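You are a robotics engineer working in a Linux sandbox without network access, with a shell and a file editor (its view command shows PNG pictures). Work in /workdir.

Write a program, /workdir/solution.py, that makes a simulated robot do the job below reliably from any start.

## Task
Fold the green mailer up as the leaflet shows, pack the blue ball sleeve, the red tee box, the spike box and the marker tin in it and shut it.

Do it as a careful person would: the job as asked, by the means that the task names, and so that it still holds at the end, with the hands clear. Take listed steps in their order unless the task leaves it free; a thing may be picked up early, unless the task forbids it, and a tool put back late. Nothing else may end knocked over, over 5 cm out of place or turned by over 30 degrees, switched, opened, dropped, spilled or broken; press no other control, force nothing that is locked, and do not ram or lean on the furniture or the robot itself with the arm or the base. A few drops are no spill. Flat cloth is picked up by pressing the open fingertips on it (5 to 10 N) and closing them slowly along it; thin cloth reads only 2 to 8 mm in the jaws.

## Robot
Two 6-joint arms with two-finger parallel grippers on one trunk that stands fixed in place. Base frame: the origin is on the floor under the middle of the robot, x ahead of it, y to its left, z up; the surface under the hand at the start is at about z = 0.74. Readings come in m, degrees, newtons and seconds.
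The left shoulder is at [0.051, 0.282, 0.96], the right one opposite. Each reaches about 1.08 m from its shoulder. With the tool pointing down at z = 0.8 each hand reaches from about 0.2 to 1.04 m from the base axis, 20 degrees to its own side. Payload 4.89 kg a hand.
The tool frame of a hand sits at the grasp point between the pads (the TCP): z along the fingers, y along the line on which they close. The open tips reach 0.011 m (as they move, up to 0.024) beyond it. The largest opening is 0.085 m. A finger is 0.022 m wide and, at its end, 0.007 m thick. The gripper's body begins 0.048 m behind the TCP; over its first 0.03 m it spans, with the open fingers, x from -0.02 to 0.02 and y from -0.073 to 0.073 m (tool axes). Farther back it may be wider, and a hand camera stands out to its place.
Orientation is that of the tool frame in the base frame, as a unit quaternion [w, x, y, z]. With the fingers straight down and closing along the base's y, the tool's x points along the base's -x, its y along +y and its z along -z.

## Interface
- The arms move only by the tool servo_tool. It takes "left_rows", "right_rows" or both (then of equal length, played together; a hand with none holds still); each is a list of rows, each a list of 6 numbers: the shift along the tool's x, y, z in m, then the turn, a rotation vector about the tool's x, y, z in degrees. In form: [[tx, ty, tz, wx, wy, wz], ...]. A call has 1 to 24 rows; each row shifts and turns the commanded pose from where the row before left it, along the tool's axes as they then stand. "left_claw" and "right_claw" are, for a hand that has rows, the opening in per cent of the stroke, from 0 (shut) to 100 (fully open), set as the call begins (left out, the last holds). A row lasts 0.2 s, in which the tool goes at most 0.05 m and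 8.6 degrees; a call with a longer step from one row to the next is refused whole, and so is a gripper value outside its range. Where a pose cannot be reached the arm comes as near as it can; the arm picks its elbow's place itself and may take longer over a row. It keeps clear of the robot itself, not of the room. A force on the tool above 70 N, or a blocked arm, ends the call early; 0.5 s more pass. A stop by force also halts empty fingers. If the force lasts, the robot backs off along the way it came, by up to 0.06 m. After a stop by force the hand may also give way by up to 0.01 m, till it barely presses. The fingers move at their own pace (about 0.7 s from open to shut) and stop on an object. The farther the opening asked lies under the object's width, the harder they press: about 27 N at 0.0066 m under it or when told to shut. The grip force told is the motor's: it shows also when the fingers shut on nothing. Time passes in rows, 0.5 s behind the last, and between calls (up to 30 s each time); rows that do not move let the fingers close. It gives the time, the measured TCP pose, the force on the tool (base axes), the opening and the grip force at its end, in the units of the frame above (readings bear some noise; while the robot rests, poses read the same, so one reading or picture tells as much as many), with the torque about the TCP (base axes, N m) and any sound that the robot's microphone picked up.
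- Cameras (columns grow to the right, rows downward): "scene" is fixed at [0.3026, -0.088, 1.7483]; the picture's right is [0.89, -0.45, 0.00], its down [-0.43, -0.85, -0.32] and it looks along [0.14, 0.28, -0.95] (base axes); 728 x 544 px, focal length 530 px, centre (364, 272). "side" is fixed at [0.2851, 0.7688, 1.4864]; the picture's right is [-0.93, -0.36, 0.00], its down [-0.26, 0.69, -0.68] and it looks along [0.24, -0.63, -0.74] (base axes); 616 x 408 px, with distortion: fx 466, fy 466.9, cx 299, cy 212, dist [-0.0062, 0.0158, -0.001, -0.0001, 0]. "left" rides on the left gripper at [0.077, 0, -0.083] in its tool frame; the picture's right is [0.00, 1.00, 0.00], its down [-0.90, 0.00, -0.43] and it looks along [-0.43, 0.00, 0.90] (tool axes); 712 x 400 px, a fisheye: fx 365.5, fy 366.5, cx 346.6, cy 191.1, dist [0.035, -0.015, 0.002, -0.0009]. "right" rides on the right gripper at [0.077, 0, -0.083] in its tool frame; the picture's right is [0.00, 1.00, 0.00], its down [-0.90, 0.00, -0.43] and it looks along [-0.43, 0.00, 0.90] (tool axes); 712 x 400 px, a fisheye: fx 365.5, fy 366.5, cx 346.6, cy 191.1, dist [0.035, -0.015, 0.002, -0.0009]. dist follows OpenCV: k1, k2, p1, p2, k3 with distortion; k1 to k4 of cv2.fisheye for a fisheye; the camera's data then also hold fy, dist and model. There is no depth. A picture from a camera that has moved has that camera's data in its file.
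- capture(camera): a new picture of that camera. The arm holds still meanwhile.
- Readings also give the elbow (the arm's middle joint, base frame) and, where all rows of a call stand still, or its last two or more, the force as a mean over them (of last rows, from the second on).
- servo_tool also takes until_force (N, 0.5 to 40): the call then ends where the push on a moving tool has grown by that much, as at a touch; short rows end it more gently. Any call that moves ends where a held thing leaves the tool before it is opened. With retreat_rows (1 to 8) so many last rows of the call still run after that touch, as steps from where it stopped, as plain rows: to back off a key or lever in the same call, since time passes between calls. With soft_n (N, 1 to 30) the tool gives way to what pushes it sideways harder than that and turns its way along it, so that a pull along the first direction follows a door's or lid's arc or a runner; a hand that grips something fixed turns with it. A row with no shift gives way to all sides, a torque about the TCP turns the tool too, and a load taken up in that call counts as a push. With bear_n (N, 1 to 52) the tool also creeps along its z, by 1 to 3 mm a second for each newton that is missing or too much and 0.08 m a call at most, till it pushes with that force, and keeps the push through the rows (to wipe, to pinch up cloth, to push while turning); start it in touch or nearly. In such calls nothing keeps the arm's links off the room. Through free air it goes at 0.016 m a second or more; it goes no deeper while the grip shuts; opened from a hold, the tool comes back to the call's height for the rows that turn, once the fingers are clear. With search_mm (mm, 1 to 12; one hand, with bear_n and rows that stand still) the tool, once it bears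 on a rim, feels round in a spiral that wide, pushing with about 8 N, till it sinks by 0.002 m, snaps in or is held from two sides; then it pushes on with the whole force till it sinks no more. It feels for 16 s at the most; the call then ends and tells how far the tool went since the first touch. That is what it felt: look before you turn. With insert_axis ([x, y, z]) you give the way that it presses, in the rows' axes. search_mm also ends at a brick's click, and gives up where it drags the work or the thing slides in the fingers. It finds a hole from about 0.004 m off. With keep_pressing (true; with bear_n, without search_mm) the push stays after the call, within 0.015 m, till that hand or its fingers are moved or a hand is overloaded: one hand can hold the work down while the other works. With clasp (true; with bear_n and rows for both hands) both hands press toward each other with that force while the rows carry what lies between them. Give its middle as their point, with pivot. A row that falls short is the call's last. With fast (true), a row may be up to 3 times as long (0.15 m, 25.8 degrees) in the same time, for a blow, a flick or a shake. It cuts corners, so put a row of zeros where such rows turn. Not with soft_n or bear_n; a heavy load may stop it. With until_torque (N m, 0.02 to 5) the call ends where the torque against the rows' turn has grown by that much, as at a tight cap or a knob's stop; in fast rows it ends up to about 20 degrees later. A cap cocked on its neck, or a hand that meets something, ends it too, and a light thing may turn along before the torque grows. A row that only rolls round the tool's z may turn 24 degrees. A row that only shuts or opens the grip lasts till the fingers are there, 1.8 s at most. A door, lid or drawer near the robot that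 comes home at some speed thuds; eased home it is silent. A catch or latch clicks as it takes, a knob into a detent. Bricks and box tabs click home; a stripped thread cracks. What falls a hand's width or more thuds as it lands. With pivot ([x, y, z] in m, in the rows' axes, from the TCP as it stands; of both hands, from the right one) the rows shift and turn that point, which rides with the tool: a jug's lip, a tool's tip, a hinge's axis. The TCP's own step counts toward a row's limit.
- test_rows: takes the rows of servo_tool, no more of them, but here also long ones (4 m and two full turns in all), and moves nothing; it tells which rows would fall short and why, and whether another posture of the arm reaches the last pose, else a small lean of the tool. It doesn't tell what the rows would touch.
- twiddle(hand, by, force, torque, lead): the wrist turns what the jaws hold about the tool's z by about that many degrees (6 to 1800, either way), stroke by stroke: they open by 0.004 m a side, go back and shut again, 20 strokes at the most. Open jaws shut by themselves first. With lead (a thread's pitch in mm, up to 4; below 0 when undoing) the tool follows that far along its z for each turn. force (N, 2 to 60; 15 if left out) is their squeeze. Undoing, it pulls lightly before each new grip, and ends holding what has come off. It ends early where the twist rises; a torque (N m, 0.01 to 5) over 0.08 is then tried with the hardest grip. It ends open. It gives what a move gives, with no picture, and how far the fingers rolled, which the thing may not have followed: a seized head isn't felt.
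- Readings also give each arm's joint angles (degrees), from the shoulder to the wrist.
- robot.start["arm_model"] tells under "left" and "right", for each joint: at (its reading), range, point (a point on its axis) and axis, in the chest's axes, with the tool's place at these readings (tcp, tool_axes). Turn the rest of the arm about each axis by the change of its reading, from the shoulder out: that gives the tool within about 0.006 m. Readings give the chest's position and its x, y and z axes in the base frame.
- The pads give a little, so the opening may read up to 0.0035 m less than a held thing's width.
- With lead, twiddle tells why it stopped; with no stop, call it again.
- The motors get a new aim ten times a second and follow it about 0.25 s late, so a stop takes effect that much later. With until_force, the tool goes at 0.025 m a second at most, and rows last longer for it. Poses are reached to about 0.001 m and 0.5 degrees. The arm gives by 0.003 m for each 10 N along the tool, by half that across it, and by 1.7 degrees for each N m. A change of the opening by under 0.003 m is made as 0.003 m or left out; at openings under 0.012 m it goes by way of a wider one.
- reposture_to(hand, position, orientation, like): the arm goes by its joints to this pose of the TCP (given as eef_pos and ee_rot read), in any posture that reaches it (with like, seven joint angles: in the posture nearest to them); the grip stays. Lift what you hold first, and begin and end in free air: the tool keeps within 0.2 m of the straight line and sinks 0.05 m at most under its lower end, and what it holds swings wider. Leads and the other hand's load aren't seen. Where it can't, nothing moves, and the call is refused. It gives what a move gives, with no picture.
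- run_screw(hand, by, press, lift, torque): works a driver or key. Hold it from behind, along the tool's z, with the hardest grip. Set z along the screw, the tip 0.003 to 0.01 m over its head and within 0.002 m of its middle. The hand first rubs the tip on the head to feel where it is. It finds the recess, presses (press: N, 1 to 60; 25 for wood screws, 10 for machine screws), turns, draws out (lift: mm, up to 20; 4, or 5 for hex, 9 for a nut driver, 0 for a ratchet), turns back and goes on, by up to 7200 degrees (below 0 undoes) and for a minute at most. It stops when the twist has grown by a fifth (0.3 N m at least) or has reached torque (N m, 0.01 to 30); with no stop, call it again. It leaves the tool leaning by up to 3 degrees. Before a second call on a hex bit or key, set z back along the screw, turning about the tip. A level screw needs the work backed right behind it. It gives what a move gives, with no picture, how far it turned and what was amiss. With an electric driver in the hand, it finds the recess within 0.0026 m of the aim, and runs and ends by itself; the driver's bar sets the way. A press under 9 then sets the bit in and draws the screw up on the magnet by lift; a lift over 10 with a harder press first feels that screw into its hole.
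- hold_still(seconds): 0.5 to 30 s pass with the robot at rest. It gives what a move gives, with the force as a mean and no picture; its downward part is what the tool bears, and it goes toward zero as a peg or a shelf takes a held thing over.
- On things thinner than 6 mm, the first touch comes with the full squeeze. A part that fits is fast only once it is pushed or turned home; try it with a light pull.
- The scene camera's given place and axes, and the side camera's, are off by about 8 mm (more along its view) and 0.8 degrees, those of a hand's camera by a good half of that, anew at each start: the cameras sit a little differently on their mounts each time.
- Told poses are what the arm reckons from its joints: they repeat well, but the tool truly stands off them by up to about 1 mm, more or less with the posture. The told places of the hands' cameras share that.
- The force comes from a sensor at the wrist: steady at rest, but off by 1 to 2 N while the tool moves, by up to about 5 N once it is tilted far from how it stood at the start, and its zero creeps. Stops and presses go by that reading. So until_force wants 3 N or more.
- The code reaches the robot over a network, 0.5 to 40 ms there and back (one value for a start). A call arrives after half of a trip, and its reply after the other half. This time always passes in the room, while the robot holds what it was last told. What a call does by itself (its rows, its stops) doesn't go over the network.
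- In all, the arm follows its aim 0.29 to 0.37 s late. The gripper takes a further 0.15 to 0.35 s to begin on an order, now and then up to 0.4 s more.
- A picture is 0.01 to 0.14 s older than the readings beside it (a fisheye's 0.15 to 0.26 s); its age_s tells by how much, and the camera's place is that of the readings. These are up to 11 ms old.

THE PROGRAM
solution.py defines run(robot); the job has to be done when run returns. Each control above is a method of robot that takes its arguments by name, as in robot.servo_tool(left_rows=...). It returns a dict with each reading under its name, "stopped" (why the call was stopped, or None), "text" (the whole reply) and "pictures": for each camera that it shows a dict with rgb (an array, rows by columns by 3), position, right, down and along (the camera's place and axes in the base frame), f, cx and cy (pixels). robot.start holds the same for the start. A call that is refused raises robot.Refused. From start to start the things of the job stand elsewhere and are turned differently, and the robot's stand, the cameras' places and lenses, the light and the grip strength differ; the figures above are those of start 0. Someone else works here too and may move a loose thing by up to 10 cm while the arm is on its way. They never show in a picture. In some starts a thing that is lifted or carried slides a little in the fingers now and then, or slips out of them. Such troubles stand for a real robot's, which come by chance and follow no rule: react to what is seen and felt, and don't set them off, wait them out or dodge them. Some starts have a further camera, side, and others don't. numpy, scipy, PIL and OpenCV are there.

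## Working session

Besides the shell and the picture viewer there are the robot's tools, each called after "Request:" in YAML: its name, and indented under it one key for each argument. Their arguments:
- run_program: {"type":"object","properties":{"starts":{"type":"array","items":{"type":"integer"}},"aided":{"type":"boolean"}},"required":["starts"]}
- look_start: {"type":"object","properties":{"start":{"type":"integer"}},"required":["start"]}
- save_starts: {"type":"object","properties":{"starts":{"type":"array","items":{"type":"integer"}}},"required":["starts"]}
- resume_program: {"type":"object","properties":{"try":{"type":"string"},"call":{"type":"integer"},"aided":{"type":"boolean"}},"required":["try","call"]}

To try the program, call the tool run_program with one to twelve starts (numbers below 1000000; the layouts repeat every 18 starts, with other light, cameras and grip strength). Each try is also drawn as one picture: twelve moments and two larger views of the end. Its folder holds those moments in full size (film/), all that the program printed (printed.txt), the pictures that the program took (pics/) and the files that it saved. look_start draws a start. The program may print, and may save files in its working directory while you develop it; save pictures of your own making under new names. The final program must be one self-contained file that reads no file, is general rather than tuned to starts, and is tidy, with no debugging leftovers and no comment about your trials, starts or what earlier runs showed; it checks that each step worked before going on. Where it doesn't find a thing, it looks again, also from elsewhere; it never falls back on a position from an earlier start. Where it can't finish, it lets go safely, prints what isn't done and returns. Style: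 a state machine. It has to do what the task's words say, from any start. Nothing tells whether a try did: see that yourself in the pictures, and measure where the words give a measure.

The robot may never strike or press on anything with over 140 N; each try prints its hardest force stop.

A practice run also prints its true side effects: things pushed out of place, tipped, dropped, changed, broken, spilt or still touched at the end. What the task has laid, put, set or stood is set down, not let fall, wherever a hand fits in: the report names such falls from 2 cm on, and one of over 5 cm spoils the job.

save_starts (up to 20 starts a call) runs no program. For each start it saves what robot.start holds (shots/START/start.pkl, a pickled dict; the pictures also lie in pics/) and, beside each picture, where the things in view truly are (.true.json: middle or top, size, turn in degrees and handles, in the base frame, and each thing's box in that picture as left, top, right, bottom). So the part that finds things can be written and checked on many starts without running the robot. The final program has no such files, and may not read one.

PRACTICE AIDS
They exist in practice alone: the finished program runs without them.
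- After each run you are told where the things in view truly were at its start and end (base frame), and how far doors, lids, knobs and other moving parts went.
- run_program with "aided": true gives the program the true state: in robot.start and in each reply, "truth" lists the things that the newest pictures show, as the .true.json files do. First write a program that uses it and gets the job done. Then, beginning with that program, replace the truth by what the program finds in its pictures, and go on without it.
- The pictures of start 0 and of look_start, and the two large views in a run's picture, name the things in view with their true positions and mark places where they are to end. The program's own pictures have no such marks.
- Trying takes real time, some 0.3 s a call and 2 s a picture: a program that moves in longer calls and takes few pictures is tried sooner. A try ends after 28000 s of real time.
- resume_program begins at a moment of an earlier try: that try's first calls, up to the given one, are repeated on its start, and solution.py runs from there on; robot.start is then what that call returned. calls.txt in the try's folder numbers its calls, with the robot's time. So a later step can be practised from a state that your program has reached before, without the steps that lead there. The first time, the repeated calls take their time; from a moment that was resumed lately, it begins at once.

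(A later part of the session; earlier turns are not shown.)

```bash
cd /workdir/dev; cat model.py; cat prim.py; cat side.py
```

```text
def mirror(P): return [(-u,v) for u,v in P][::-1]
def flipv(P): return [(u,-v) for u,v in P][::-1]
def rect(u0,u1,v0,v1): return [(u0,v0),(u1,v0),(u1,v1),(u0,v1)]
EAR=[(97.5,59.5),(149,59.5),(149,104),(124,118),(97.5,120)]
WING=[(90,125),(104,129),(118,138),(132,152),(146,173),(146,205),(90,226)]
PANELS={'base':(None,None,None,rect(-100.5,100.5,-56.5,56.5)),
 'F':('base',(0,-56.5),(0,-1),rect(-97.5,97.5,-121.5,-56.5)),
 'B':('base',(0,56.5),(0,1),rect(-97.5,97.5,56.5,123)),
 'lid':('B',(0,123),(0,1),rect(-90,90,123,233)),
 'tuck':('lid',(0,233),(0,1),[(-84.5,233),(84.5,233),(84.5,275),(79,287),(67,292),(-67,292),(-79,287),(-84.5,275)])}
for _s,_k in ((1,'R'),(-1,'L')):
    _m=(lambda P:P) if _s>0 else mirror
    PANELS['eB'+_k]=('B',(97.5*_s,0),(_s,0),_m(EAR))
    PANELS['eF'+_k]=('F',(97.5*_s,0),(_s,0),_m(flipv(EAR)))
    PANELS['w'+_k]=('lid',(90*_s,0),(_s,0),_m(WING))
    PANELS['o'+_k]=('base',(100.5*_s,0),(_s,0),_m(rect(100.5,168,-57.5,57.5)))
    PANELS['t'+_k]=('o'+_k,(168*_s,0),(_s,0),_m(rect(168,175,-56,56)))
    PANELS['i'+_k]=('t'+_k,(175*_s,0),(_s,0),_m([(175,-54),(237.5,-50.5),(237.5,50.5),(175,54)]))
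def frames(A):
    """4x4 of each panel: flat blank coordinates (u,v,0 = mid-plane) -> mailer frame"""
    F={}
    for n,(par,p,o,poly) in PANELS.items():
        if par is None: F[n]=T(p=(0,0,1.5)); continue
        R=rot([o[1],-o[0],0],A.get(n,0)+1e-9); p=np.array([p[0],p[1],0.])
        F[n]=F[par]@T(R,p-R@p)
    return F
def pt(A,n,u,v,h=0): return (frames(A)[n]@[u,v,h,1])[:3]
def d2(a): a=np.radians(a); return np.array([np.cos(a),np.sin(a)])
def chain_pt(lens,angs,s=None):
    """point on the outer face of a chain (out, up) at length s from the first hinge; also its direction"""
    p=np.array([0,1.5]);a=0
    if s is None: s=sum(lens)
    for i,(L,t) in enumerate(zip(lens,angs)):
        a+=t
        if s<=L or i==len(lens)-1: return p+d2(a)*s+1.5*d2(a-90),a
        p=p+d2(a)*L; s-=L
def plane_pose(hinge,az,q,lean,cam_out):
    """leading bottom edge of the shut tip at q=(out,up) in the fold plane; az = outward azimuth; lean>0 outward"""
    R=ori(az if cam_out else az+180,lean,az)
    o=d2(az)
    p=[hinge[0]+o[0]*q[0],hinge[1]+o[1]*q[0],q[1]]
    return tip(p,R,at=(-11 if cam_out else 11,0))
def press(b,h,p,R,w,depth=7,other=None):
    b.move(**{h:tip([p[0],p[1],p[2]+low(R,w)+4],R,w=w)},tag=None)
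    b.move(**{h:tip([p[0],p[1],p[2]+low(R,w)-depth],R,w=w)},step=3,hold=2,tag='press')
def catch(b,h,hinge,az,L,cam_out,over=1.5):
    P=lambda q:plane_pose(hinge,az,q,0,cam_out)
    b.move(**{h:[P([L+6,30]),P([L+6,4])]},tag=None)
    b.move(**{h:P([L+6,-1.0])},step=2,hold=2,tag='table')
    b.move(**{h:[P([L+5,0.3]),P([L-over,0.3])]},step=2,hold=2,tag='edge')
def nick(b,h,hinge,az,L,cam_out,upto=62,over=2.5,more=1.5,lean=-5):
    """lift a single flat flap by its edge till its crease takes a set"""
    P=lambda q,l=lean:plane_pose(hinge,az,np.array(q,float),l,cam_out)
    b.move(**{h:[P([L+6,30]),P([L+6,4])]},tag=None)
    b.move(**{h:P([L+6,-1.0])},step=2,hold=1,tag=None)
    b.move(**{h:[P([L+3,-0.2]),P([L-over,-0.2])]},step=2,hold=1,tag='edge')
    path=[]
    for a in np.linspace(0,upto,13)[1:]:
        r=L-over-more*a/upto
        path.append(P(np.array([0,1.5])+r*d2(a)+1.2*d2(a-90)))
    b.move(**{h:path},hold=0,tag='nick')
    q=np.array([0,1.5])+(L+8)*d2(upto-4)
    b.move(**{h:[P(q),P([L+10,q[1]])]},tag='free')
def lift_edge(b,h,hinge,az,L,cam_out,upto,lean0,lean1,over=2.5,more=1.5,tag='lift',first=False,free=True):
    P=lambda q,l:plane_pose(hinge,az,np.array(q,float),l,cam_out)
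    if first: b.move(**{h:P([L+7,40],lean0)},tag=None)
    b.move(**{h:[P([L+7,4],lean0)]},tag=None)
    path=[P([L+6,1.5],lean0),P([L+5,-0.6],lean0),P([L+3,-0.6],lean0),P([L+1,-0.6],lean0),P([L-1,-0.6],lean0),P([L-over,-0.6],lean0),P([L-over,-0.6],lean0)]
    b.move(**{h:path},step=3,hold=0,tag='edge')
    path=[]
    for a in np.linspace(0,upto,int(upto/4)+1)[1:]:
        r=L-over-more*a/upto
        path.append(P(np.array([0,1.5])+r*d2(a)+2.1*d2(a-90),lean0+(lean1-lean0)*a/upto))
    b.move(**{h:path},hold=0,tag=tag)
    if free:
        q=np.array([0,1.5])+(L+8)*d2(upto-4)
        b.move(**{h:[P(q,lean1),P([L+8,q[1]],lean1)]},tag='free')
def hinge_pt(lens,angs):
    p=np.array([0,1.5]);a=0
    for L,t in zip(lens,angs):
        a+=t; p=p+d2(a)*L
    return p
def tuck_pose(u,B,lid,th,s=55,dr=0):
    """TCP pinching the tuck, whose absolute direction is th"""
    q=hinge_pt((66.5,110),(B,lid)); e=q-[0,1.5]; q=q+dr*e/np.linalg.norm(e)+s*d2(th)
    return T(ori(180,90-th,90),[u,56.5+q[0],q[1]])
def keys(f,K,n=4):
    P=[]
    for k0,k1 in zip(K[:-1],K[1:]):
        for s in np.linspace(0,1,n+1)[1:]: P.append(f(*(np.array(k0,float)*(1-s)+np.array(k1,float)*s)))
    return P
def hold_on(b,h,p,R,w,depth,z=90):
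    b.move(**{h:[b.shift(h,[0,0,max(0,z-b.tipnow(h)[2])]),tip([p[0],p[1],z],R,w=w)],h[0]+'w':w},tag=None)
    press(b,h,[p[0],p[1],3],R,w,depth)
def up(b,h,z=120): b.move(**{h:b.shift(h,[0,0,max(0,z-b.tipnow(h)[2])])},tag=None)
def ear_pose(s,f,e,wall=88,gap=0,r=40,z=24):
    """s=+1 right, f=+1 back"""
    Tn=frames({'B':wall,'F':wall,('eB' if f>0 else 'eF')+('R' if s>0 else 'L'):e})[('eB' if f>0 else 'eF')+('R' if s>0 else 'L')]
    p=(Tn@[s*(97.5+r),f*(56.5+z),-1.5-gap,1])[:3]; n=-Tn[:3,2]
    k=np.clip((e-80)/65,0,1)
    if f>0: lean,tw,cam=38-8*k,-55*k,-45-45*k
    else: lean,tw,cam=20,0,-45-45*k
    if s<0: tw,cam=180-tw,180-cam
    R=ori(cam,lean,tw)
    return tip(p+n*(abs(n@R[:,0])*11+abs(n@R[:,1])*7),R)
def ear(b,h,s,f,upto=158):
    E=lambda e,gap=0:ear_pose(s,f,e,gap=gap)
    A=E(-20,14); pre=A.copy(); pre[:3,3]+=[s*45,0,0]; hi=pre.copy(); hi[2,3]+=90
    b.move(**{h:[hi,pre,A]},tag=None)
    b.move(**{h:keys(E,[(-20,),(upto,)],17)},hold=2,tag='ear'); b.wait(10)
    P=keys(E,[(upto,0),(85,6)],6); Q=P[-1].copy(); Q[:3,3]+=[s*30,0,0]; Z=Q.copy(); Z[2,3]+=90
    b.move(**{h:P+[Q,Z]},tag='off')
def nick1(b,h,hinge,az,L,cam_out,upto=72,lean=-8,over=2.5,more=2.5,dwell=5):
    P=lambda q:plane_pose(hinge,az,np.array(q,float),lean,cam_out)
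    b.move(**{h:[P([L+7,40]),P([L+7,4])]},tag=None)
    b.move(**{h:[P([L+6,1.5]),P([L+5,-0.3]),P([L+1,-0.3]),P([L-over,-0.3]),P([L-over,-0.3])]},step=2,tag='edge')
    f=lambda a:P(np.array([0,1.5])+(L-over-more*a/upto)*d2(a)+1.8*d2(a-90))
    b.move(**{h:keys(f,[(0,),(upto,)],18)},tag='lift')
    if dwell: b.wait(dwell)
    q=np.array([0,1.5])+(L+8)*d2(upto-6)
    b.move(**{h:[P(q),P([L+10,q[1]])]},tag='free')
def side_pose(s,o,phi,along,w,corner,drop=0,dz=0,do=0):
    """inner finger's back corner (corner=7) or pad corner (0) on the outer face of the inner wall"""
    q,a=chain_pt((67.5,7,65.5),(o,phi/2,phi/2),74.5+along)
    out=100.5+q[0]+corner+w/2+do
    return tip([s*out,0,q[1]-drop+dz],ori(-90),w=w)
def side_nick(b,h,s):
    g='left' if h=='right' else 'right'
    az=0 if s>0 else 180
    up(b,g,110);up(b,h,110)
    R=ori(az+180,6,az+180)
    b.move(**{g:[tip([-s*150,-20,110],ori(-90)),tip([-s*52,0,110],R)],g[0]+'w':0,
       h:[plane_pose((s*175,0),az,[72,110],-8,True)],h[0]+'w':0},tag='go')
    press(b,g,[-s*52,0,3],R,0,8); b.sync()
    nick1(b,h,(s*175,0),az,65.5,True,dwell=0,upto=66)
def side_roll(b,h,s,w=70):
    S=lambda *a,**k:side_pose(s,*a,**k)
    A=S(0,18,65.5,w,7,drop=12,do=6); Z=A.copy(); Z[2,3]+=70
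    b.move(**{h:[Z,A],h[0]+'w':w},tag='at')
    f=lambda o,phi,drop:S(o,phi,65.5,w,7,drop=drop,do=-1.0)
    b.move(**{h:keys(f,[(0,20,14),(0,35,22),(3,52,23),(11,64,23),(20,70,23)],3)},hold=1,tag='s1')
    f=lambda o,phi,al:S(o,phi,al,w,7)
    b.move(**{h:keys(f,[(20,70,42.5),(45,82,42)],4)},hold=1,tag='s2')
    b.move(**{h:keys(f,[(45,82,42),(70,94,42),(80,100,42)],3)},hold=1,tag='s3')
    b.cap('side')
    f=lambda o,phi,al:S(o,phi,al,w,0)
    b.move(**{h:keys(f,[(80,100,35),(87,110,37),(90,125,40)],3)},hold=1,tag='s4')
    b.cap('side')
    for ww,ui,z in ((60,62,45),(50,62,43),(42,63,38),(34,71,31),(26,78,26),(19,85,23),(13,91,22)):
        b.move(**{h:tip([s*(ui+ww/2),0,z],ori(-90),w=ww),h[0]+'w':ww},hold=2,step=5,tag='sq%d'%ww)
    b.move(**{h:tip([s*97,0,21],ori(-90),w=10),h[0]+'w':5},hold=4,tag='shut')
    b.cap('side')
    b.move(**{h[0]+'w':30},hold=4,tag='open')
    up(b,h,100)
def need(b,name,lo,hi=999):
    for n,k in SH.items():
        if k==name:
            v=b.truth['green mailer '+n]['now']
            if not lo<=v<=hi: raise RuntimeError('FAILED %s=%.0f'%(name,v))
def nick2(b,h,hinge,az,L,cam_out,upto=60,lean=-8,N=9,n=12):
    P=lambda q:plane_pose(hinge,az,np.array(q,float),lean,cam_out)
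    b.move(**{h:[P([L+7,30]),P([L+7,4]),P([L+5,-0.3])]},tag=None)
    ax=P([0,0])[:3,:3].T@np.append(-d2(az),0)
    kw=dict(bear_n=N,insert_axis=[float(x) for x in ax])
    b.move(**{h:[P([L+2,-0.3]),P([L,-0.3])]},hold=3,tag='edge',**kw)
    b.drift()
    d=(b.act(h)-b.cur(h))[:3,3]; print(d)
    f=lambda a:P(np.array([0,1.5])+L*d2(a)+1.8*d2(a-90))
    b.move(**{h:keys(f,[(0,),(upto,)],n)},tag='lift',**kw)
    b.drift()
    q=np.array([0,1.5])+(L+12)*d2(upto-6)
    b.move(**{h:[P(q),P([L+12,q[1]])]},tag='free')
    b.drift()
def nick3(b,h,hinge,az,L,cam_out,upto=58,lean=-4,N=12,more=3):
    P=lambda q:plane_pose(hinge,az,np.array(q,float),lean,cam_out)
    o=np.append(d2(az),0)
    b.move(**{h:P([L+9,25])},tag=None)
    for k in range(3):
        b.move(**{h:[P([L+9,4]),P([L+7,-0.3])]},tag=None)
        r=L-1.5
        b.move(**{h:P([r,-0.3])},step=5,hold=1,tag='edge')
        for j in range(3):
            n=b.force(h)@o
            if n>N-3: break
            r-=min(3,(N-n)/3.5)
            b.move(**{h:P([r,-0.3])},hold=1,tag='edge+')
        f=lambda a:P(np.array([0,1.5])+np.array([r-L,0])+(L-more*min(a/40,1))*d2(a)+1.8*d2(a-90))
        b.move(**{h:keys(f,[(0,),(30,)],10)},tag='lift')
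        if b.force(h)@o>3.5: break
        b.move(**{h:P([L+9,35])},tag='again')
    b.move(**{h:keys(f,[(30,),(upto,)],5)},tag='lift')
    q=np.array([0,1.5])+(L+8)*d2(upto-6)
    b.move(**{h:[P(q),P([L+10,q[1]])]},tag='free')
def nick4(b,h,hinge,az,L,cam_out,upto=60,lean=-3,N=20):
    P=lambda q:plane_pose(hinge,az,np.array(q,float),lean,cam_out)
    o=np.append(d2(az),0)
    for k in range(3):
        b.move(**{h:[P([L+9,25]),P([L+9,4]),P([L+7,-0.4])]},step=49,tag=None)
        r=L-3
        b.move(**{h:P([r,-0.4])},step=5,hold=0,tag='edge')
        for j in range(4):
            n=b.force(h)@o
            if n>N-4: break
            r-=min(4,(N-n)/3.5)
            b.move(**{h:P([r,-0.4])},hold=0,tag='edge+')
        n=b.force(h)@o; e=r+n/3.5-L
        f=lambda a:P(np.array([e,1.5])+(L-n/3.5-min(a/20,1))*d2(a)+1.9*d2(a-90))
        b.move(**{h:keys(f,[(0,),(upto,)],10)},tag='lift')
        if np.linalg.norm(b.force(h))>6: break
        b.move(**{h:P([L+9,60])},tag='again')
    q=np.array([0,1.5])+(L+8)*d2(upto-6)
    b.move(**{h:[P(q),P([L+10,q[1]])]},tag='free')
def ear2(b,h,s,f,upto=160,dwell=8):
    E=lambda e,gap=0:ear_pose(s,f,e,gap=gap)
    A=E(-32,12); pre=A.copy(); pre[:3,3]+=[s*45,0,0]; hi=pre.copy(); hi[2,3]+=90
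    b.move(**{h:[hi,pre,A]},step=49,tag=None)
    b.move(**{h:keys(E,[(-32,),(upto,)],16)},hold=0,tag='ear'); b.wait(dwell)
    P=keys(E,[(upto,0),(88,6)],5); Q=P[-1].copy(); Q[:3,3]+=[s*30,0,0]; Z=Q.copy(); Z[2,3]+=90
    b.move(**{h:P+[Q,Z]},step=49,tag='off')
def CP(s,o,t,i,r,lean,gap=0,drop=0):
    """shut hand, leading bottom edge on the outer face of the inner wall"""
    q,a=chain_pt((67.5,7,65.5),(o,t,i),74.5+r)
    q=q+gap*d2(a-90)-drop*d2(90-lean)
    q[1]=max(q[1],1.5)
    return plane_pose((s*100.5,-8),0 if s>0 else 180,q,lean,True)
def SP(s,o,t,i,r,w,gap=0):
    q,a=chain_pt((67.5,7,65.5),(o,t,i),74.5+r); q=q+gap*d2(a-90)
    corner=7*np.clip((190-a)/20,0,1)
    return tip([s*(100.5+q[0]+corner+w/2),0,q[1]],ori(-90),w=w)
def steps(b,h,f,K,n=3):
    for k0,k1 in zip(K[:-1],K[1:]):
        b.move(**{h:keys(f,[k0,k1],n)},hold=1,tag=str(k1))

def pass1(b,h,s):
    f=lambda o,i,drop,gap:CP(s,o,8,i,65.5,0,gap,drop)
    b.move(**{h:[plane_pose((s*100.5,-8),0 if s>0 else 180,[150,8],0,True)]+keys(f,[(0,12,16,-1),(0,27,20,-1),(5,44,20,-1),(15,54,20,-1),(28,54,20,-1)],3)},tag='p1a')
    f=lambda o,i,gap:CP(s,o,8,i,45.5,0,gap)
    b.move(**{h:keys(f,[(28,54,-1),(60,56,0),(92,56,0)],4)},hold=10,tag='p1b')
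    b.move(**{h:keys(f,[(92,56,0),(60,36,0),(40,25,10)],3)},tag='p1c')
def pass2(b,h,s):
    f=lambda o,t,i,lean,gap:CP(s,o,t,i,11,lean,gap)
    b.move(**{h:f(46,0,30,25,22)},tag=None)
    steps(b,h,f,[(46,0,30,25,22),(46,0,30,25,0),(90,4,38,5,0),(91,30,45,-8,0),(91,60,45,-18,0),(91,85,45,-22,0)])
    b.cap('side'); b.wait(3)
    b.move(**{h:keys(f,[(91,85,45,-22,0),(88,45,35,-5,2),(60,35,30,0,8),(45,30,30,0,25)],3)},tag='p2off')
def pass3(b,h,s,w=70):
    f=lambda o,t,i,r,gap:SP(s,o,t,i,r,w,gap)
    up(b,h,150)
    A=f(50,38,30,42,18); Z=A.copy(); Z[2,3]+=60
    b.move(**{h:[Z,A],h[0]+'w':w},tag='at')
    steps(b,h,f,[(50,38,30,42,18),(50,38,30,42,0),(90,60,45,42,0),(92,88,45,42,0),(91,90,60,42,0)])
    for ww,ui,z in ((34,77,29),(22,84,27),(14,90,25)):
        b.move(**{h:tip([s*(ui+ww/2),0,z],ori(-90),w=ww),h[0]+'w':ww},hold=1,step=5,tag='sq%d'%ww)
    b.move(**{h:tip([s*97.3,0,24],ori(-90),w=10),h[0]+'w':7},hold=3,tag='shut')
    b.cap('side')
    b.move(**{h[0]+'w':30},hold=3,tag='open')
    up(b,h,100)
```

```bash
cd /workdir/dev; cat geo.py; cat e16.py; cat e17.py; cat t2.py
```

```text
import numpy as np, pickle, json, cv2
exec(open('/workdir/dev/lib.py').read()); exec(open('/workdir/dev/model.py').read())
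def boxpts(x,y,z,step=4):
    g=[np.linspace(a,b,max(2,int(abs(b-a)/step)+1)) for a,b in (x,y,z)]
    G=np.stack(np.meshgrid(*g,indexing='ij'),-1); m=np.zeros(G.shape[:3],bool)
    m[[0,-1]]=1;m[:,[0,-1]]=1;m[:,:,[0,-1]]=1
    return G[m]
def bar(a,b,r,hx):
    a=np.array(a,float);b=np.array(b,float);L=np.linalg.norm(b-a);d=(b-a)/L;n=np.array([-d[1],d[0]])
    P=boxpts((-hx,hx),(-r,r),(-r*.7,L+r*.7),5); q=a+P[:,1:2]*n+P[:,2:3]*d
    return np.c_[P[:,0],q]
def cyl(r,z0,z1,step=8):
    a=np.linspace(0,2*np.pi,int(2*np.pi*r/step),endpoint=False)
    return np.array([[r*np.cos(t),r*np.sin(t),z] for z in np.arange(z0,z1+1,step) for t in a])
_H={}
def hand(w):
    """dict part -> points in tool frame"""
    w=round(w)
    if w in _H: return _H[w]
    yf=w/2+7.5; zf=reach(w)-44.5; q=np.radians(46*(1-w/85)-7); de=(30.6+31.7*np.cos(q),54.9-138.4+31.7*np.sin(q))
    pad=boxpts((-11,11),(w/2,w/2+7),(zf+7,zf+44.5),3.5)
    link=np.vstack([bar((yf,zf),(yf+18,zf-6.5),6,13.5),bar((w/2+8,zf+16),(yf+6,zf),4,11),bar((yf+18,zf-6.5),de,5.5,13),bar((30.6,-83.5),de,6,13),bar((13.2,-77.5),(yf,zf),5,19.5)])
    body=np.vstack([cyl(37.5,-142,-104),boxpts((-30,30),(-42,42),(-104,-76),6),boxpts((-19,19),(-20,20),(-76,-64),6)])
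    c=boxpts((-21,21),(-21,21),(-24,2),6)@Ry(-25.5).T+[77,0,-83]
    cam=np.vstack([c,boxpts((35,85),(-6,6),(-118,-104),6)])
    m=np.array([1,-1,1])
    _H[w]={'pad+':pad,'pad-':pad*m,'link':np.vstack([link,link*m]),'body':np.vstack([body,cyl(45,-290,-142,12)]),'cam':cam}
    return _H[w]
def panel_dist(P,Tn,poly):
    Q=(P-Tn[:3,3])@Tn[:3,:3]; poly=np.array(poly,float); e=np.roll(poly,-1,0)-poly
    n=np.c_[e[:,1],-e[:,0]]; n/=np.linalg.norm(n,axis=1)[:,None]
    d=((Q[:,None,:2]-poly)*n).sum(-1).max(1); h=abs(Q[:,2])-1.5
    return np.where((d<0)&(h<0),np.maximum(d,h),np.hypot(np.maximum(d,0),np.maximum(h,0)))
def clear(X,w,A,lim=12,skip=()):
    out={};F=frames(A)
    for part,P in hand(w).items():
        P=P@X[:3,:3].T+X[:3,3]
        for n in PANELS:
            if n in skip: continue
            d=panel_dist(P,F[n],PANELS[n][3]).min()
            if d<lim: out[part+':'+n]=round(d,1)
        if P[:,2].min()<lim: out[part+':table']=round(P[:,2].min(),1)
    return out
def handhand(X,w,Y,v):
    from scipy.spatial import cKDTree
    P=np.vstack(list(hand(w).values()))@X[:3,:3].T+X[:3,3];Q=np.vstack(list(hand(v).values()))@Y[:3,:3].T+Y[:3,3]
    return cKDTree(P).query(Q[::2])[0].min()
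def draw(A,hands,views=((0,0),(90,0),(0,90),(35,30)),sc=1.0,c=(0,0,90),size=(460,400)):
    ims=[]
    for az,el in views:
        R=Rz(az); r=R@[1,0,0]; f=R@Rx(-el)@[0,1,0]; up=np.cross(r,f)
        pr=lambda P:np.c_[size[0]/2+sc*(P-c)@r,size[1]/2-sc*(P-c)@up].astype(np.int32)
        im=np.full((size[1],size[0],3),255,np.uint8)
        for (X,w),col in zip(hands,((200,0,0),(0,0,200),(200,120,0),(120,0,200))):
            for p in pr(np.vstack(list(hand(w).values()))@X[:3,:3].T+X[:3,3]):
                if 0<=p[0]<size[0] and 0<=p[1]<size[1]: im[p[1],p[0]]=col
        for n,Tn in frames(A).items():
            P=np.array([[u,v,0] for u,v in PANELS[n][3]])@Tn[:3,:3].T+Tn[:3,3]
            cv2.polylines(im,[pr(P)],True,(0,140,0),1,cv2.LINE_AA)
        ims.append(im)
    return np.hstack(ims)
# ---- arm
_S=pickle.load(open('/workdir/shots/4/start.pkl','rb'))['arm_model']
def arm_fk(h,q):
    m=_S[h]; G=np.eye(4); pts=[];ax=[]
    for i in range(7):
        p=np.array(m['point'][i])*1000+[0,0,960]; a=np.array(m['axis'][i])
        pts.append((G@np.append(p,1))[:3]); ax.append(G[:3,:3]@a)
        if i==2: continue
        R=rot(a,q[i]-m['at'][i]+1e-12); G=G@T(R,p-R@p)
    return G@T(np.array(m['tool_axes']).T,np.array(m['tcp'])*1000+[0,0,960]),np.array(pts),np.array(ax)
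def arm_ik(h,X):
    """joint angles in the start's posture, or None"""
    s=1 if h=='left' else -1
    z=X[:3,2]; W=X[:3,3]-242.1*z; d=W[:2]-[60,420*s]; r=np.hypot(*d)
    if r<135: return None
    az=np.arctan2(d[1],d[0])+s*np.arcsin(134/r)
    e=np.array([np.cos(az),np.sin(az),0]); n=np.array([-e[1],e[0],0])
    a=np.cross(z,n); a=a/np.linalg.norm(a)
    P=W-100*a; x=(P-[60,420*s,0])@e; y=P[2]-960; D=np.hypot(x,y)
    c=(D*D-425**2-392.2**2)/(2*425*392.2)
    if abs(c)>1: return None
    el=np.arccos(c); sh=np.arctan2(x,y)-np.arctan2(392.2*np.sin(el),425+392.2*np.cos(el))
    w1=np.degrees(sh+el-np.arctan2(-a[2],a@e))
    w2=90+s*np.degrees(np.arcsin(z@n))
    q=np.array([-s*np.degrees(az),np.degrees(sh),0,np.degrees(el),w1,w2,0])
    Y=arm_fk(h,q)[0]; D=Y[:3,:3].T@X[:3,:3]; q[6]=-s*np.degrees(np.arctan2(D[1,0],D[0,0]))
    return q
if __name__=='__main__':
    for h in HANDS:
        for q in ([10,20,0,90,100,70,30],[35.8,34.3,0,112.6,153,81.6,-53.7],[2.7,34.3,0,61,59.2,88.4,-87.8]):
            X=arm_fk(h,q)[0]; print(h,q,arm_ik(h,X))
    from PIL import Image
    Image.fromarray(draw(dict(B=90,F=90,eBL=90,eFL=90,oL=90,tL=60,iL=60),[(tip([-50,0,45],ori(-90),w=55),55),(tip([195,0,3],ori(0,10,0)),0)])).save('/workdir/v/a.png')
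def run(robot):
    b=Bot(robot)
    thF,thB,N={4:(157,157,20),22:(160,160,20),40:(157,160,25),58:(162,163,16)}[start_no()]
    H=(28,-56.5)
    b.move(right=plane_pose(H,-90,[74,60],-3,True),left=tip([15,22,60],ori(135,35,135)),lw=0,rw=0,step=49,tag='go')
    press(b,'left',[15,22,3],ori(135,35,135),0,14)
    nick4(b,'right',H,-90,65,True,N=N); need(b,'F',15)
    def FP(a,s,lean): return plane_pose(H,-90,chain_pt([65],[a],s)[0],lean,True)
    def FE(a,drop): return plane_pose(H,-90,chain_pt([65],[a],65)[0]-[0,drop],0,True)
    b.move(right=[plane_pose(H,-90,[68,12],0,True)]+keys(FE,[(25,16),(90,14)],5)+keys(FP,[(90,51,0),(thF,53,0)],7),hold=0,tag='F'); b.wait(9)
    b.move(right=keys(FP,[(thF,53,0),(80,56,5)],6),tag='back')
    b.move(right=b.shift('right',[0,-10,80]),left=b.shift('left',[-30,30,110]),step=49); b.sync()
    R2=ori(-45,35,-45)
    b.move(left=plane_pose((-20,233),90,[67,130],-3,False),right=tip([0,185,130],R2),step=49,tag='go')
    press(b,'right',[0,185,3],R2,0,14)
    nick4(b,'left',(-20,233),90,60,False,N=N); need(b,'tuck',15)
    RR=ori(0,10,0); V=ori(180); u=-10; w=70
    b.move(right=[b.shift('right',[0,0,110]),tip([195,0,120],RR,w=85)],rw=85,left=[b.shift('left',[0,0,30]),tip([u,296-w/2,80],V,w=w)],lw=w,step=49,tag='go')
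    press(b,'right',[195,0,3],RR,85,9); b.sync()
    f=lambda a,dz:tip([u,233+60*np.cos(np.radians(a))+1.5-w/2,1.5+60*np.sin(np.radians(a))-dz],V,w=w)
    b.move(left=[tip([u,296-w/2,10],V,w=w)]+keys(f,[(20,12),(25,17),(85,25)],4),hold=0,tag='raise')
    b.move(left=tuck_pose(u,0,0,90),lw=0,hold=4,tag='pinch')
    TP=lambda *a,**k:tuck_pose(u,*a,**k)
    b.move(left=keys(TP,[(0,0,90),(15,6,90),(60,8,92),(105,6,95),(138,6,105)],4),hold=0,tag='swing')
    up(b,'right',120)
    RP=ori(0,15,0)
    WP=lambda a,gap=0:tip(pt({'B':a},'B',55,56.5+52,-1.5-gap),RP,at=(-11,7))
    Z=WP(135); Z[2,3]+=70
    b.move(right=[Z,WP(135,8)],rw=0,step=49,tag='over')
    b.move(right=keys(WP,[(135,8),(thB,0)],5),left=keys(TP,[(138,6,105),(thB-7,-13,108)],5),hold=0,tag='Bpress'); b.wait(9)
    b.move(right=keys(WP,[(thB,0),(135,8)],3)+[Z],left=keys(TP,[(thB-7,-13,108),(135,3,105)],3),tag='off')
    b.move(right=tip([195,0,120],RR,w=85),rw=85,step=49,tag=None); b.sync()
    press(b,'right',[195,0,3],RR,85,9)
    b.move(left=keys(TP,[(135,3,105),(92,2,105),(92,0,90)],4),hold=0,tag='d')
    b.move(lw=50,hold=3,tag='open')
    b.move(left=b.shift('left',[0,0,60]),tag='up')
    b.cap('side'); b.sync(); need(b,'B',70); need(b,'F',70)
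    b.move(left=[b.shift('left',[-170,0,0])],lw=0,step=49,tag=None)
    ear2(b,'left',-1,1); ear2(b,'left',-1,-1)
    up(b,'right',120)
    hold_on(b,'left',[-195,0],ori(180,10,180),85,9); b.sync()
    b.move(rw=0,tag=None)
    ear2(b,'right',1,1); ear2(b,'right',1,-1)
    R=ori(0); P=lambda v,z:tip([20,v,z],R)
    b.move(right=[P(-100,110),P(-100,52)],step=49,tag=None)
    b.move(right=P(-58-7+2.5,52),step=8,hold=1,tag='F up')
    b.move(right=[P(-100,52),P(-100,110),P(-100,280),P(140,280),P(140,215)],step=49,tag='F off')
    b.move(right=P(58+7-28,215),step=14,hold=1,tag='B up')
    b.move(right=[P(120,215),P(120,280),tip([150,-20,280],R)],step=49,tag='B off')
    b.last={}; b.cap('side')
    b.watch=['tR','iR']; h='right'; s=1
    R=ori(180,10,180)
    up(b,'left',110); b.cmd['left']=b.meas('left')
    b.move(left=[tip([-45,-8,110],R)],lw=0,right=[plane_pose((s*175,0),0,[72,110],-4,True)],step=49,tag='go')
    press(b,'left',[-45,-8,3],R,0,10); b.sync()
    nick3(b,h,(s*175,0),0,65.5,True,N=9,more=2)
    pass1(b,h,s); pass2(b,h,s); pass3(b,h,s)
    b.last={}; b.cap('side','right')
def ang(b,k):
    for n,kk in SH.items():
        if kk==k: return b.truth['green mailer '+n]['now']
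def roll(b,h,s,w=70):
    pass1(b,h,s)
    f=lambda o,t,i,lean,gap:CP(s,o,t,i,11,lean,gap)
    b.move(**{h:[f(46,0,30,25,22),f(46,0,30,25,0)]+keys(f,[(46,0,30,25,0),(90,4,38,5,0),(91,30,45,-8,0),(91,60,45,-15,0),(91,80,45,-18,0)],3)},tag='p2'); need(b,'oR',85)
    for k in range(7):
        if ang(b,'tR')>91 or b.force(h)[2]>35: break
        b.move(**{h:b.shift(h,[0,0,-2])},tag='deeper')
    b.wait(2)
    b.move(**{h:keys(f,[(91,90,45,-18,0),(88,55,35,-5,2),(60,45,30,0,8),(45,40,30,0,25)],2)},tag='p2off')
    f=lambda o,t,i,r,gap:SP(s,o,t,i,r,w,gap)
    up(b,h,150)
    t,i=ang(b,'tR'),ang(b,'iR')
    A=f(50,t,i,42,18); Z=A.copy(); Z[2,3]+=60
    b.move(**{h:[Z,A],h[0]+'w':w},step=49,tag='at')
    b.move(**{h:keys(f,[(50,t,i,42,18),(50,t,i,42,0),(90,t+15,i+8,42,0),(92,t+25,i+12,42,0)],3)},tag='in')
    b.move(**{h:keys(f,[(92,t+25,i+12,42,0),(92,88,52,42,0),(91,90,65,42,0)],3)},tag='in')
def squeeze(b,h,s,zs):
    for ww,z in zip((26,19,15,12),zs):
        b.move(**{h:tip([s*(102.3-ww/2),0,z],ori(-90),w=ww),h[0]+'w':ww},hold=1,step=5,tag='sq%d'%ww)
        if ww==19: b.move(left=b.shift('left',[0,0,15]),tag='holder off')
    b.move(**{h:b.shift(h,[0,0,-2]),h[0]+'w':8},hold=1,step=2,tag='shut')
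    b.move(**{h:b.shift(h,[0,0,-5])},hold=1,step=2,tag='drag')
    b.move(**{h[0]+'w':0},hold=3,tag='hard')
    b.move(**{h[0]+'w':20},hold=3,tag='open')
    b.move(**{h[0]+'w':40},hold=3,tag='open')
def run(robot):
    b=Bot(robot); b.strict=True; b.watch=['tR','iR']; h='right'; s=1
    R=ori(-135,12,-135)
    b.move(left=b.shift('left',[0,0,40]),tag='l'); b.cmd['left']=b.meas('left')
    b.move(left=[tip([-200,-90,110],ori(180)),tip([-40,-70,110],R),tip([-40,-1,110],R)],lw=0,right=[plane_pose((s*175,0),0,[72,110],-4,True)],step=49,tag='l')
    b.sync()
    press(b,'left',[-40,-1,3],R,0,9); b.sync()
    nick3(b,h,(s*175,0),0,65.5,True,N=9,more=2)
    roll(b,h,s); squeeze(b,h,s,(29,27,25,23))
    up(b,h,100); b.last={}; b.cap('side','right')
exec(open('geo.py').read().split("if __name__")[0].replace("exec(open('/workdir/dev/lib.py').read())","exec(open('/workdir/dev/lib.py').read().split('import builtins')[0])")); exec(open('prim.py').read()); exec(open('side.py').read())
A=dict(B=89,F=89,eBL=94,eFL=89,eBR=90,eFR=90,wL=53,tuck=5)
X=tip([-40,-3,3+low(ori(-135,12,-135))],ori(-135,12,-135)); print(clear(X,0,A,8,skip=('base',)))
for o,t,i,r,l in [(0,8,27,45,0),(28,8,54,45,0),(88,8,42,45.5,0),(44,0,30,11,40),(90,4,38,11,10),(91,30,45,11,0),(91,60,45,11,-5),(91,90,45,11,-10),(91,95,45,11,-10)]:
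    Y=CP(1,o,t,i,r,l); print(o,t,i,round(handhand(X,0,Y,0)),{k:float(v) for k,v in clear(Y,0,dict(A,oR=o,tR=t,iR=i),6).items()})
```

View /workdir/v/leaf.png

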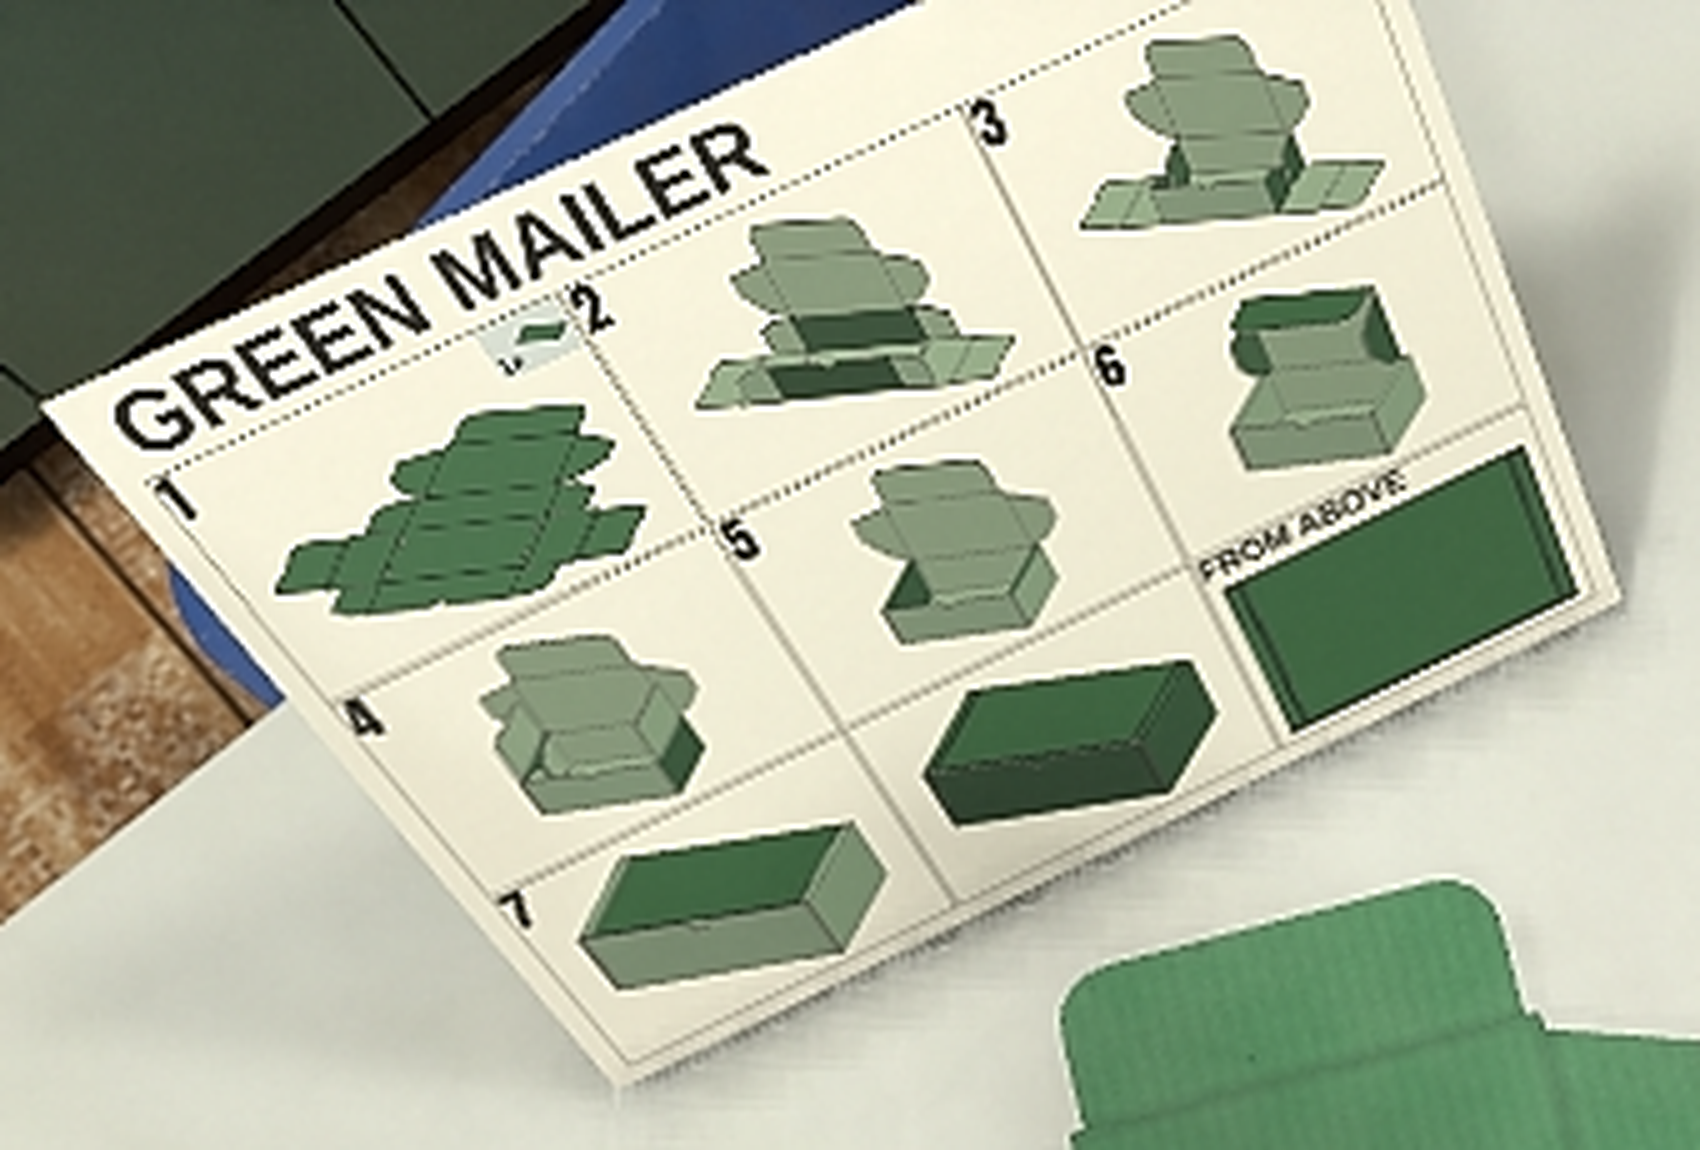

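```bash
cd /workdir/runs; cat 036_start4/log.txt | cut -c1-220; echo; cat 037_start4/log.txt | cut -c1-220; ls 036_start4 036_start4/pics 036_start4/film
```

```text
#1 l t196 L [-196.3    5.7   36.7] F[ 0.5 -0.  -0.5] w85 B=89 F=89 tuck=5 wL=53 eBL=94 eFL=89 tR? iR? | -0 -1 1 y0 t0
#2 l t200 L [-39.4  -1.9 109.8] F[ 1.4 -0.2  0.4] w0 R [257.8  -0.9 110.5] F[0.2 0.4 0.5] w0 | -0 -1 1 y0 t0
#4 press t203 L [-40.   -1.6   4.7] F[ 1.5 -3.5 23.6] w0 eFR=93 tR? | 0 0 1 y0 t0
#7 edge t207 R [251.4  -2.2   1. ] F[ 2.8 -0.1  0.2] w0 | 0 0 1 y0 t0 (l23)
#8 edge+ t208 R [251.2  -2.2   1. ] F[8.8 0.2 1. ] w0 | 0 0 1 y0 t0 (l23)
#9 lift t210 R [242.4  -1.7  34.1] F[ 9.9 -0.6  2.5] w0 tR=14 iR=15 | -1 1 1 y0 t0 (l23)
#10 lift t212 R [219.6  -1.3  57.9] F[6.  0.7 7. ] w0 tR=10 iR=49 | -1 1 1 y0 t0 (l23)
#11 free t213 R [261.2  -2.   60.4] F[-0.2  0.2  0.2] w0 tR=-1 iR=20 | -1 1 1 y0 t0 (l23)
#12 p1a t216 R [178.1  -9.4  82.9] F[2.2 1.4 0.2] w0 oR=24 tR=14 iR=54 | -1 1 1 y0 t0 (l23)
#13 p1b t221 R [67.3 -9.4 96.5] F[0.5 1.2 1.5] w0 oR=88 tR=12 iR=56 | -1 1 1 y0 t0 (l23)
#14 p1c t223 R [192.9  -9.4  90.5] F[-0.1  0.2 -0.6] w0 oR=45 tR=1 iR=29 | -1 1 1 y0 t0 (l23)
#15 p2 t227 R [92.4 -9.2 72.8] F[-0.4  0.   8.8] w0 eBR=90 oR=90 tR=55 iR=54 | -1 1 1 y0 t0 (l23)
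#16 deeper t227 R [92.3 -9.4 71.7] F[-0.5 -0.3 10.3] w0 tR=64 iR=46 | -1 1 1 y0 t0 (l24)
#17 deeper t228 R [92.1 -9.2 70.3] F[-0.2  1.4 11.8] w0 tR=77 iR=38 | -1 1 1 y0 t0 (l23)
#18 deeper t229 R [92.3 -9.3 68.4] F[ 0.1 -0.4 11.9] w0 tR=92 iR=32 | -1 1 1 y0 t0 (l23)
#19 wait t232 eFR=91 tR=95 | -1 1 1 y0 t0 (l23) (r11)
#20 p2off t233 R [179.3  -9.9  77.8] F[-0.1  0.4 -0.1] w0 oR=49 tR=51 | -1 1 1 y0 t0 (l23)
#22 at t238 R [171.   -1.4 104.6] F[-0.5  0.8 -0.1] w70 | -1 1 1 y0 t0 (l23)
#23 in t241 R [96.9 -1.7 39. ] F[-2.2  2.1  1.9] w71 eFR=89 oR=85 tR=54 iR=82 | -1 1 1 y0 t0 (l24)
#24 in t242 R [110.4  -1.6  31.2] F[-2.  -0.3 -0.1] w70 oR=88 tR=75 iR=80 | -1 1 1 y0 t0 (l23)
#25 sq34 t244 R [94.2 -1.3 30.4] F[-0.7  0.3  1.1] w35 tR=82 iR=75 | -1 1 1 y0 t0 (l23)
#26 sq22 t245 R [94.6 -1.2 27.7] F[-2.3 -1.2  1. ] w22 tR=84 iR=84 | -1 1 1 y0 t0 (l23)
   STOP 27 stopped in row 2 (left hand): the force on the tool passed its limit at 70 N (the readings are from after the stop); the commanded pose is now the measured one
#27 sq14 t246 R [94.3 -0.8 28.1] F[1.8 0.7 1.3] w18 tR=81 iR=88 | 0 1 1 y0 t0 stopped in row 2 (left hand): the force on the tool passed its limit at 70 N (the readings are from after the stop); the commanded pose is now
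#27 ABORT t246 L [-40.8  -1.3   5. ] F[0.7 0.2 1. ] w0 R [94.3 -0.8 28.1] F[1.8 0.7 1.3] w18 | 0 1 1 y0 t0 stopped in row 2 (left hand): the force on the tool passed its limit at 70 N (the readings are from after the sto

#1 l t196 L [-196.3    5.7   36.7] F[ 0.5 -0.  -0.5] w85 B=89 F=89 tuck=5 wL=53 eBL=94 eFL=89 tR? iR? | -0 -1 1 y0 t0
#2 l t199 L [-39.5  -2.  110.1] F[ 1.2  0.1 -0.2] w0 R [258.1  -0.8 110.4] F[0.5 0.8 0.3] w0 | -0 -1 1 y0 t0
#4 press t202 L [-40.   -1.1   4.4] F[ 1.9 -3.7 23.4] w0 eFR=93 tR? | 0 0 1 y0 t0
#7 edge t206 R [251.2  -1.7   0.8] F[ 5.8 -0.3  3.8] w0 | 0 0 1 y0 t0 (l23)
#8 edge+ t207 R [251.2  -1.7   0.8] F[7.9 0.2 3.9] w0 | 0 0 1 y0 t0 (l23)
#9 lift t210 R [242.7  -1.1  33.2] F[10.   0.8  2.5] w0 tR=14 iR=15 | 0 1 1 y0 t0 (l23)
#10 lift t211 R [219.8  -1.1  56.7] F[5.  0.2 5. ] w0 tR=12 iR=47 | -1 1 1 y0 t0 (l22)
#11 free t212 R [261.5  -1.6  60. ] F[-0.5  0.6  0.1] w0 tR=-0 iR=19 | -1 1 1 y0 t0 (l23)
#12 p1a t216 R [177.8  -8.9  82.7] F[ 1.6 -0.6 -0.2] w0 oR=24 tR=13 iR=55 | -1 1 1 y0 t0 (l23)
#13 p1b t220 R [66.9 -8.9 95.7] F[0.3 1.1 2. ] w0 oR=88 tR=12 iR=57 | -1 1 1 y0 t0 (l23)
#14 p1c t222 R [192.1  -8.7  90.3] F[-0.5  0.6  0.1] w0 oR=44 tR=1 iR=30 | -1 1 1 y0 t0 (l23)
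#15 p2 t226 R [92.2 -8.8 72.6] F[-0.2 -0.1  9.6] w0 eBR=90 oR=89 tR=57 iR=52 | -1 1 1 y0 t0 (l22)
#16 deeper t226 R [92.2 -8.9 71.6] F[-0.2 -0.3 10.3] w0 tR=65 iR=45 | -1 1 1 y0 t0 (l22)
#17 deeper t227 R [92.3 -8.7 70. ] F[-0.1 -0.3 11.2] w0 tR=78 iR=39 | -1 1 1 y0 t0 (l23)
#18 deeper t228 R [92.  -8.7 68.2] F[-0.2 -0.8 12.8] w0 tR=93 iR=32 | -1 1 1 y0 t0 (l22)
#19 wait t231 eFR=89 tR=95 | -1 1 1 y0 t0 (l23) (r12)
#20 p2off t233 R [179.4  -8.7  77.5] F[-0.1  0.7  0.4] w0 oR=49 tR=52 | -1 1 1 y0 t0 (l23)
#22 at t237 R [169.6  -0.9 103.3] F[ 0.2  0.4 -0.2] w70 | -1 1 1 y0 t0 (l23)
#23 in t240 R [88.6 -0.6 51.2] F[-0.7 -0.5  5.3] w71 oR=80 tR=55 iR=67 | -1 1 1 y0 t0 (l23)
   STOP 24 stopped in row 6 (left hand): the force on the tool passed its limit at 70 N (the readings are from after the stop); the commanded pose is now the measured one
#24 in t241 R [100.   -0.5  36. ] F[-0.1  0.9  0.7] w70 oR=86 tR=59 iR=79 | 4 1 1 y0 t0 stopped in row 6 (left hand): the force on the tool passed its limit at 70 N (the readings are from after the stop); the commanded p
#24 ABORT t241 L [-40.5  -0.4   5.1] F[1.8 1.  0.3] w0 R [100.   -0.5  36. ] F[-0.1  0.9  0.7] w70 | 4 1 1 y0 t0 stopped in row 6 (left hand): the force on the tool passed its limit at 70 N (the readings are from after t
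036_start4:
calls.txt
film
film.png
log.txt
pics
printed.txt
solution.py

036_start4/film:
00_195s.png
01_195s.png
02_205s.png
03_205s.png
04_216s.png
05_216s.png
06_228s.png
07_228s.png
08_241s.png
09_241s.png
10_246s.png
11_246s.png

036_start4/pics:
100_side.json
100_side.png
```

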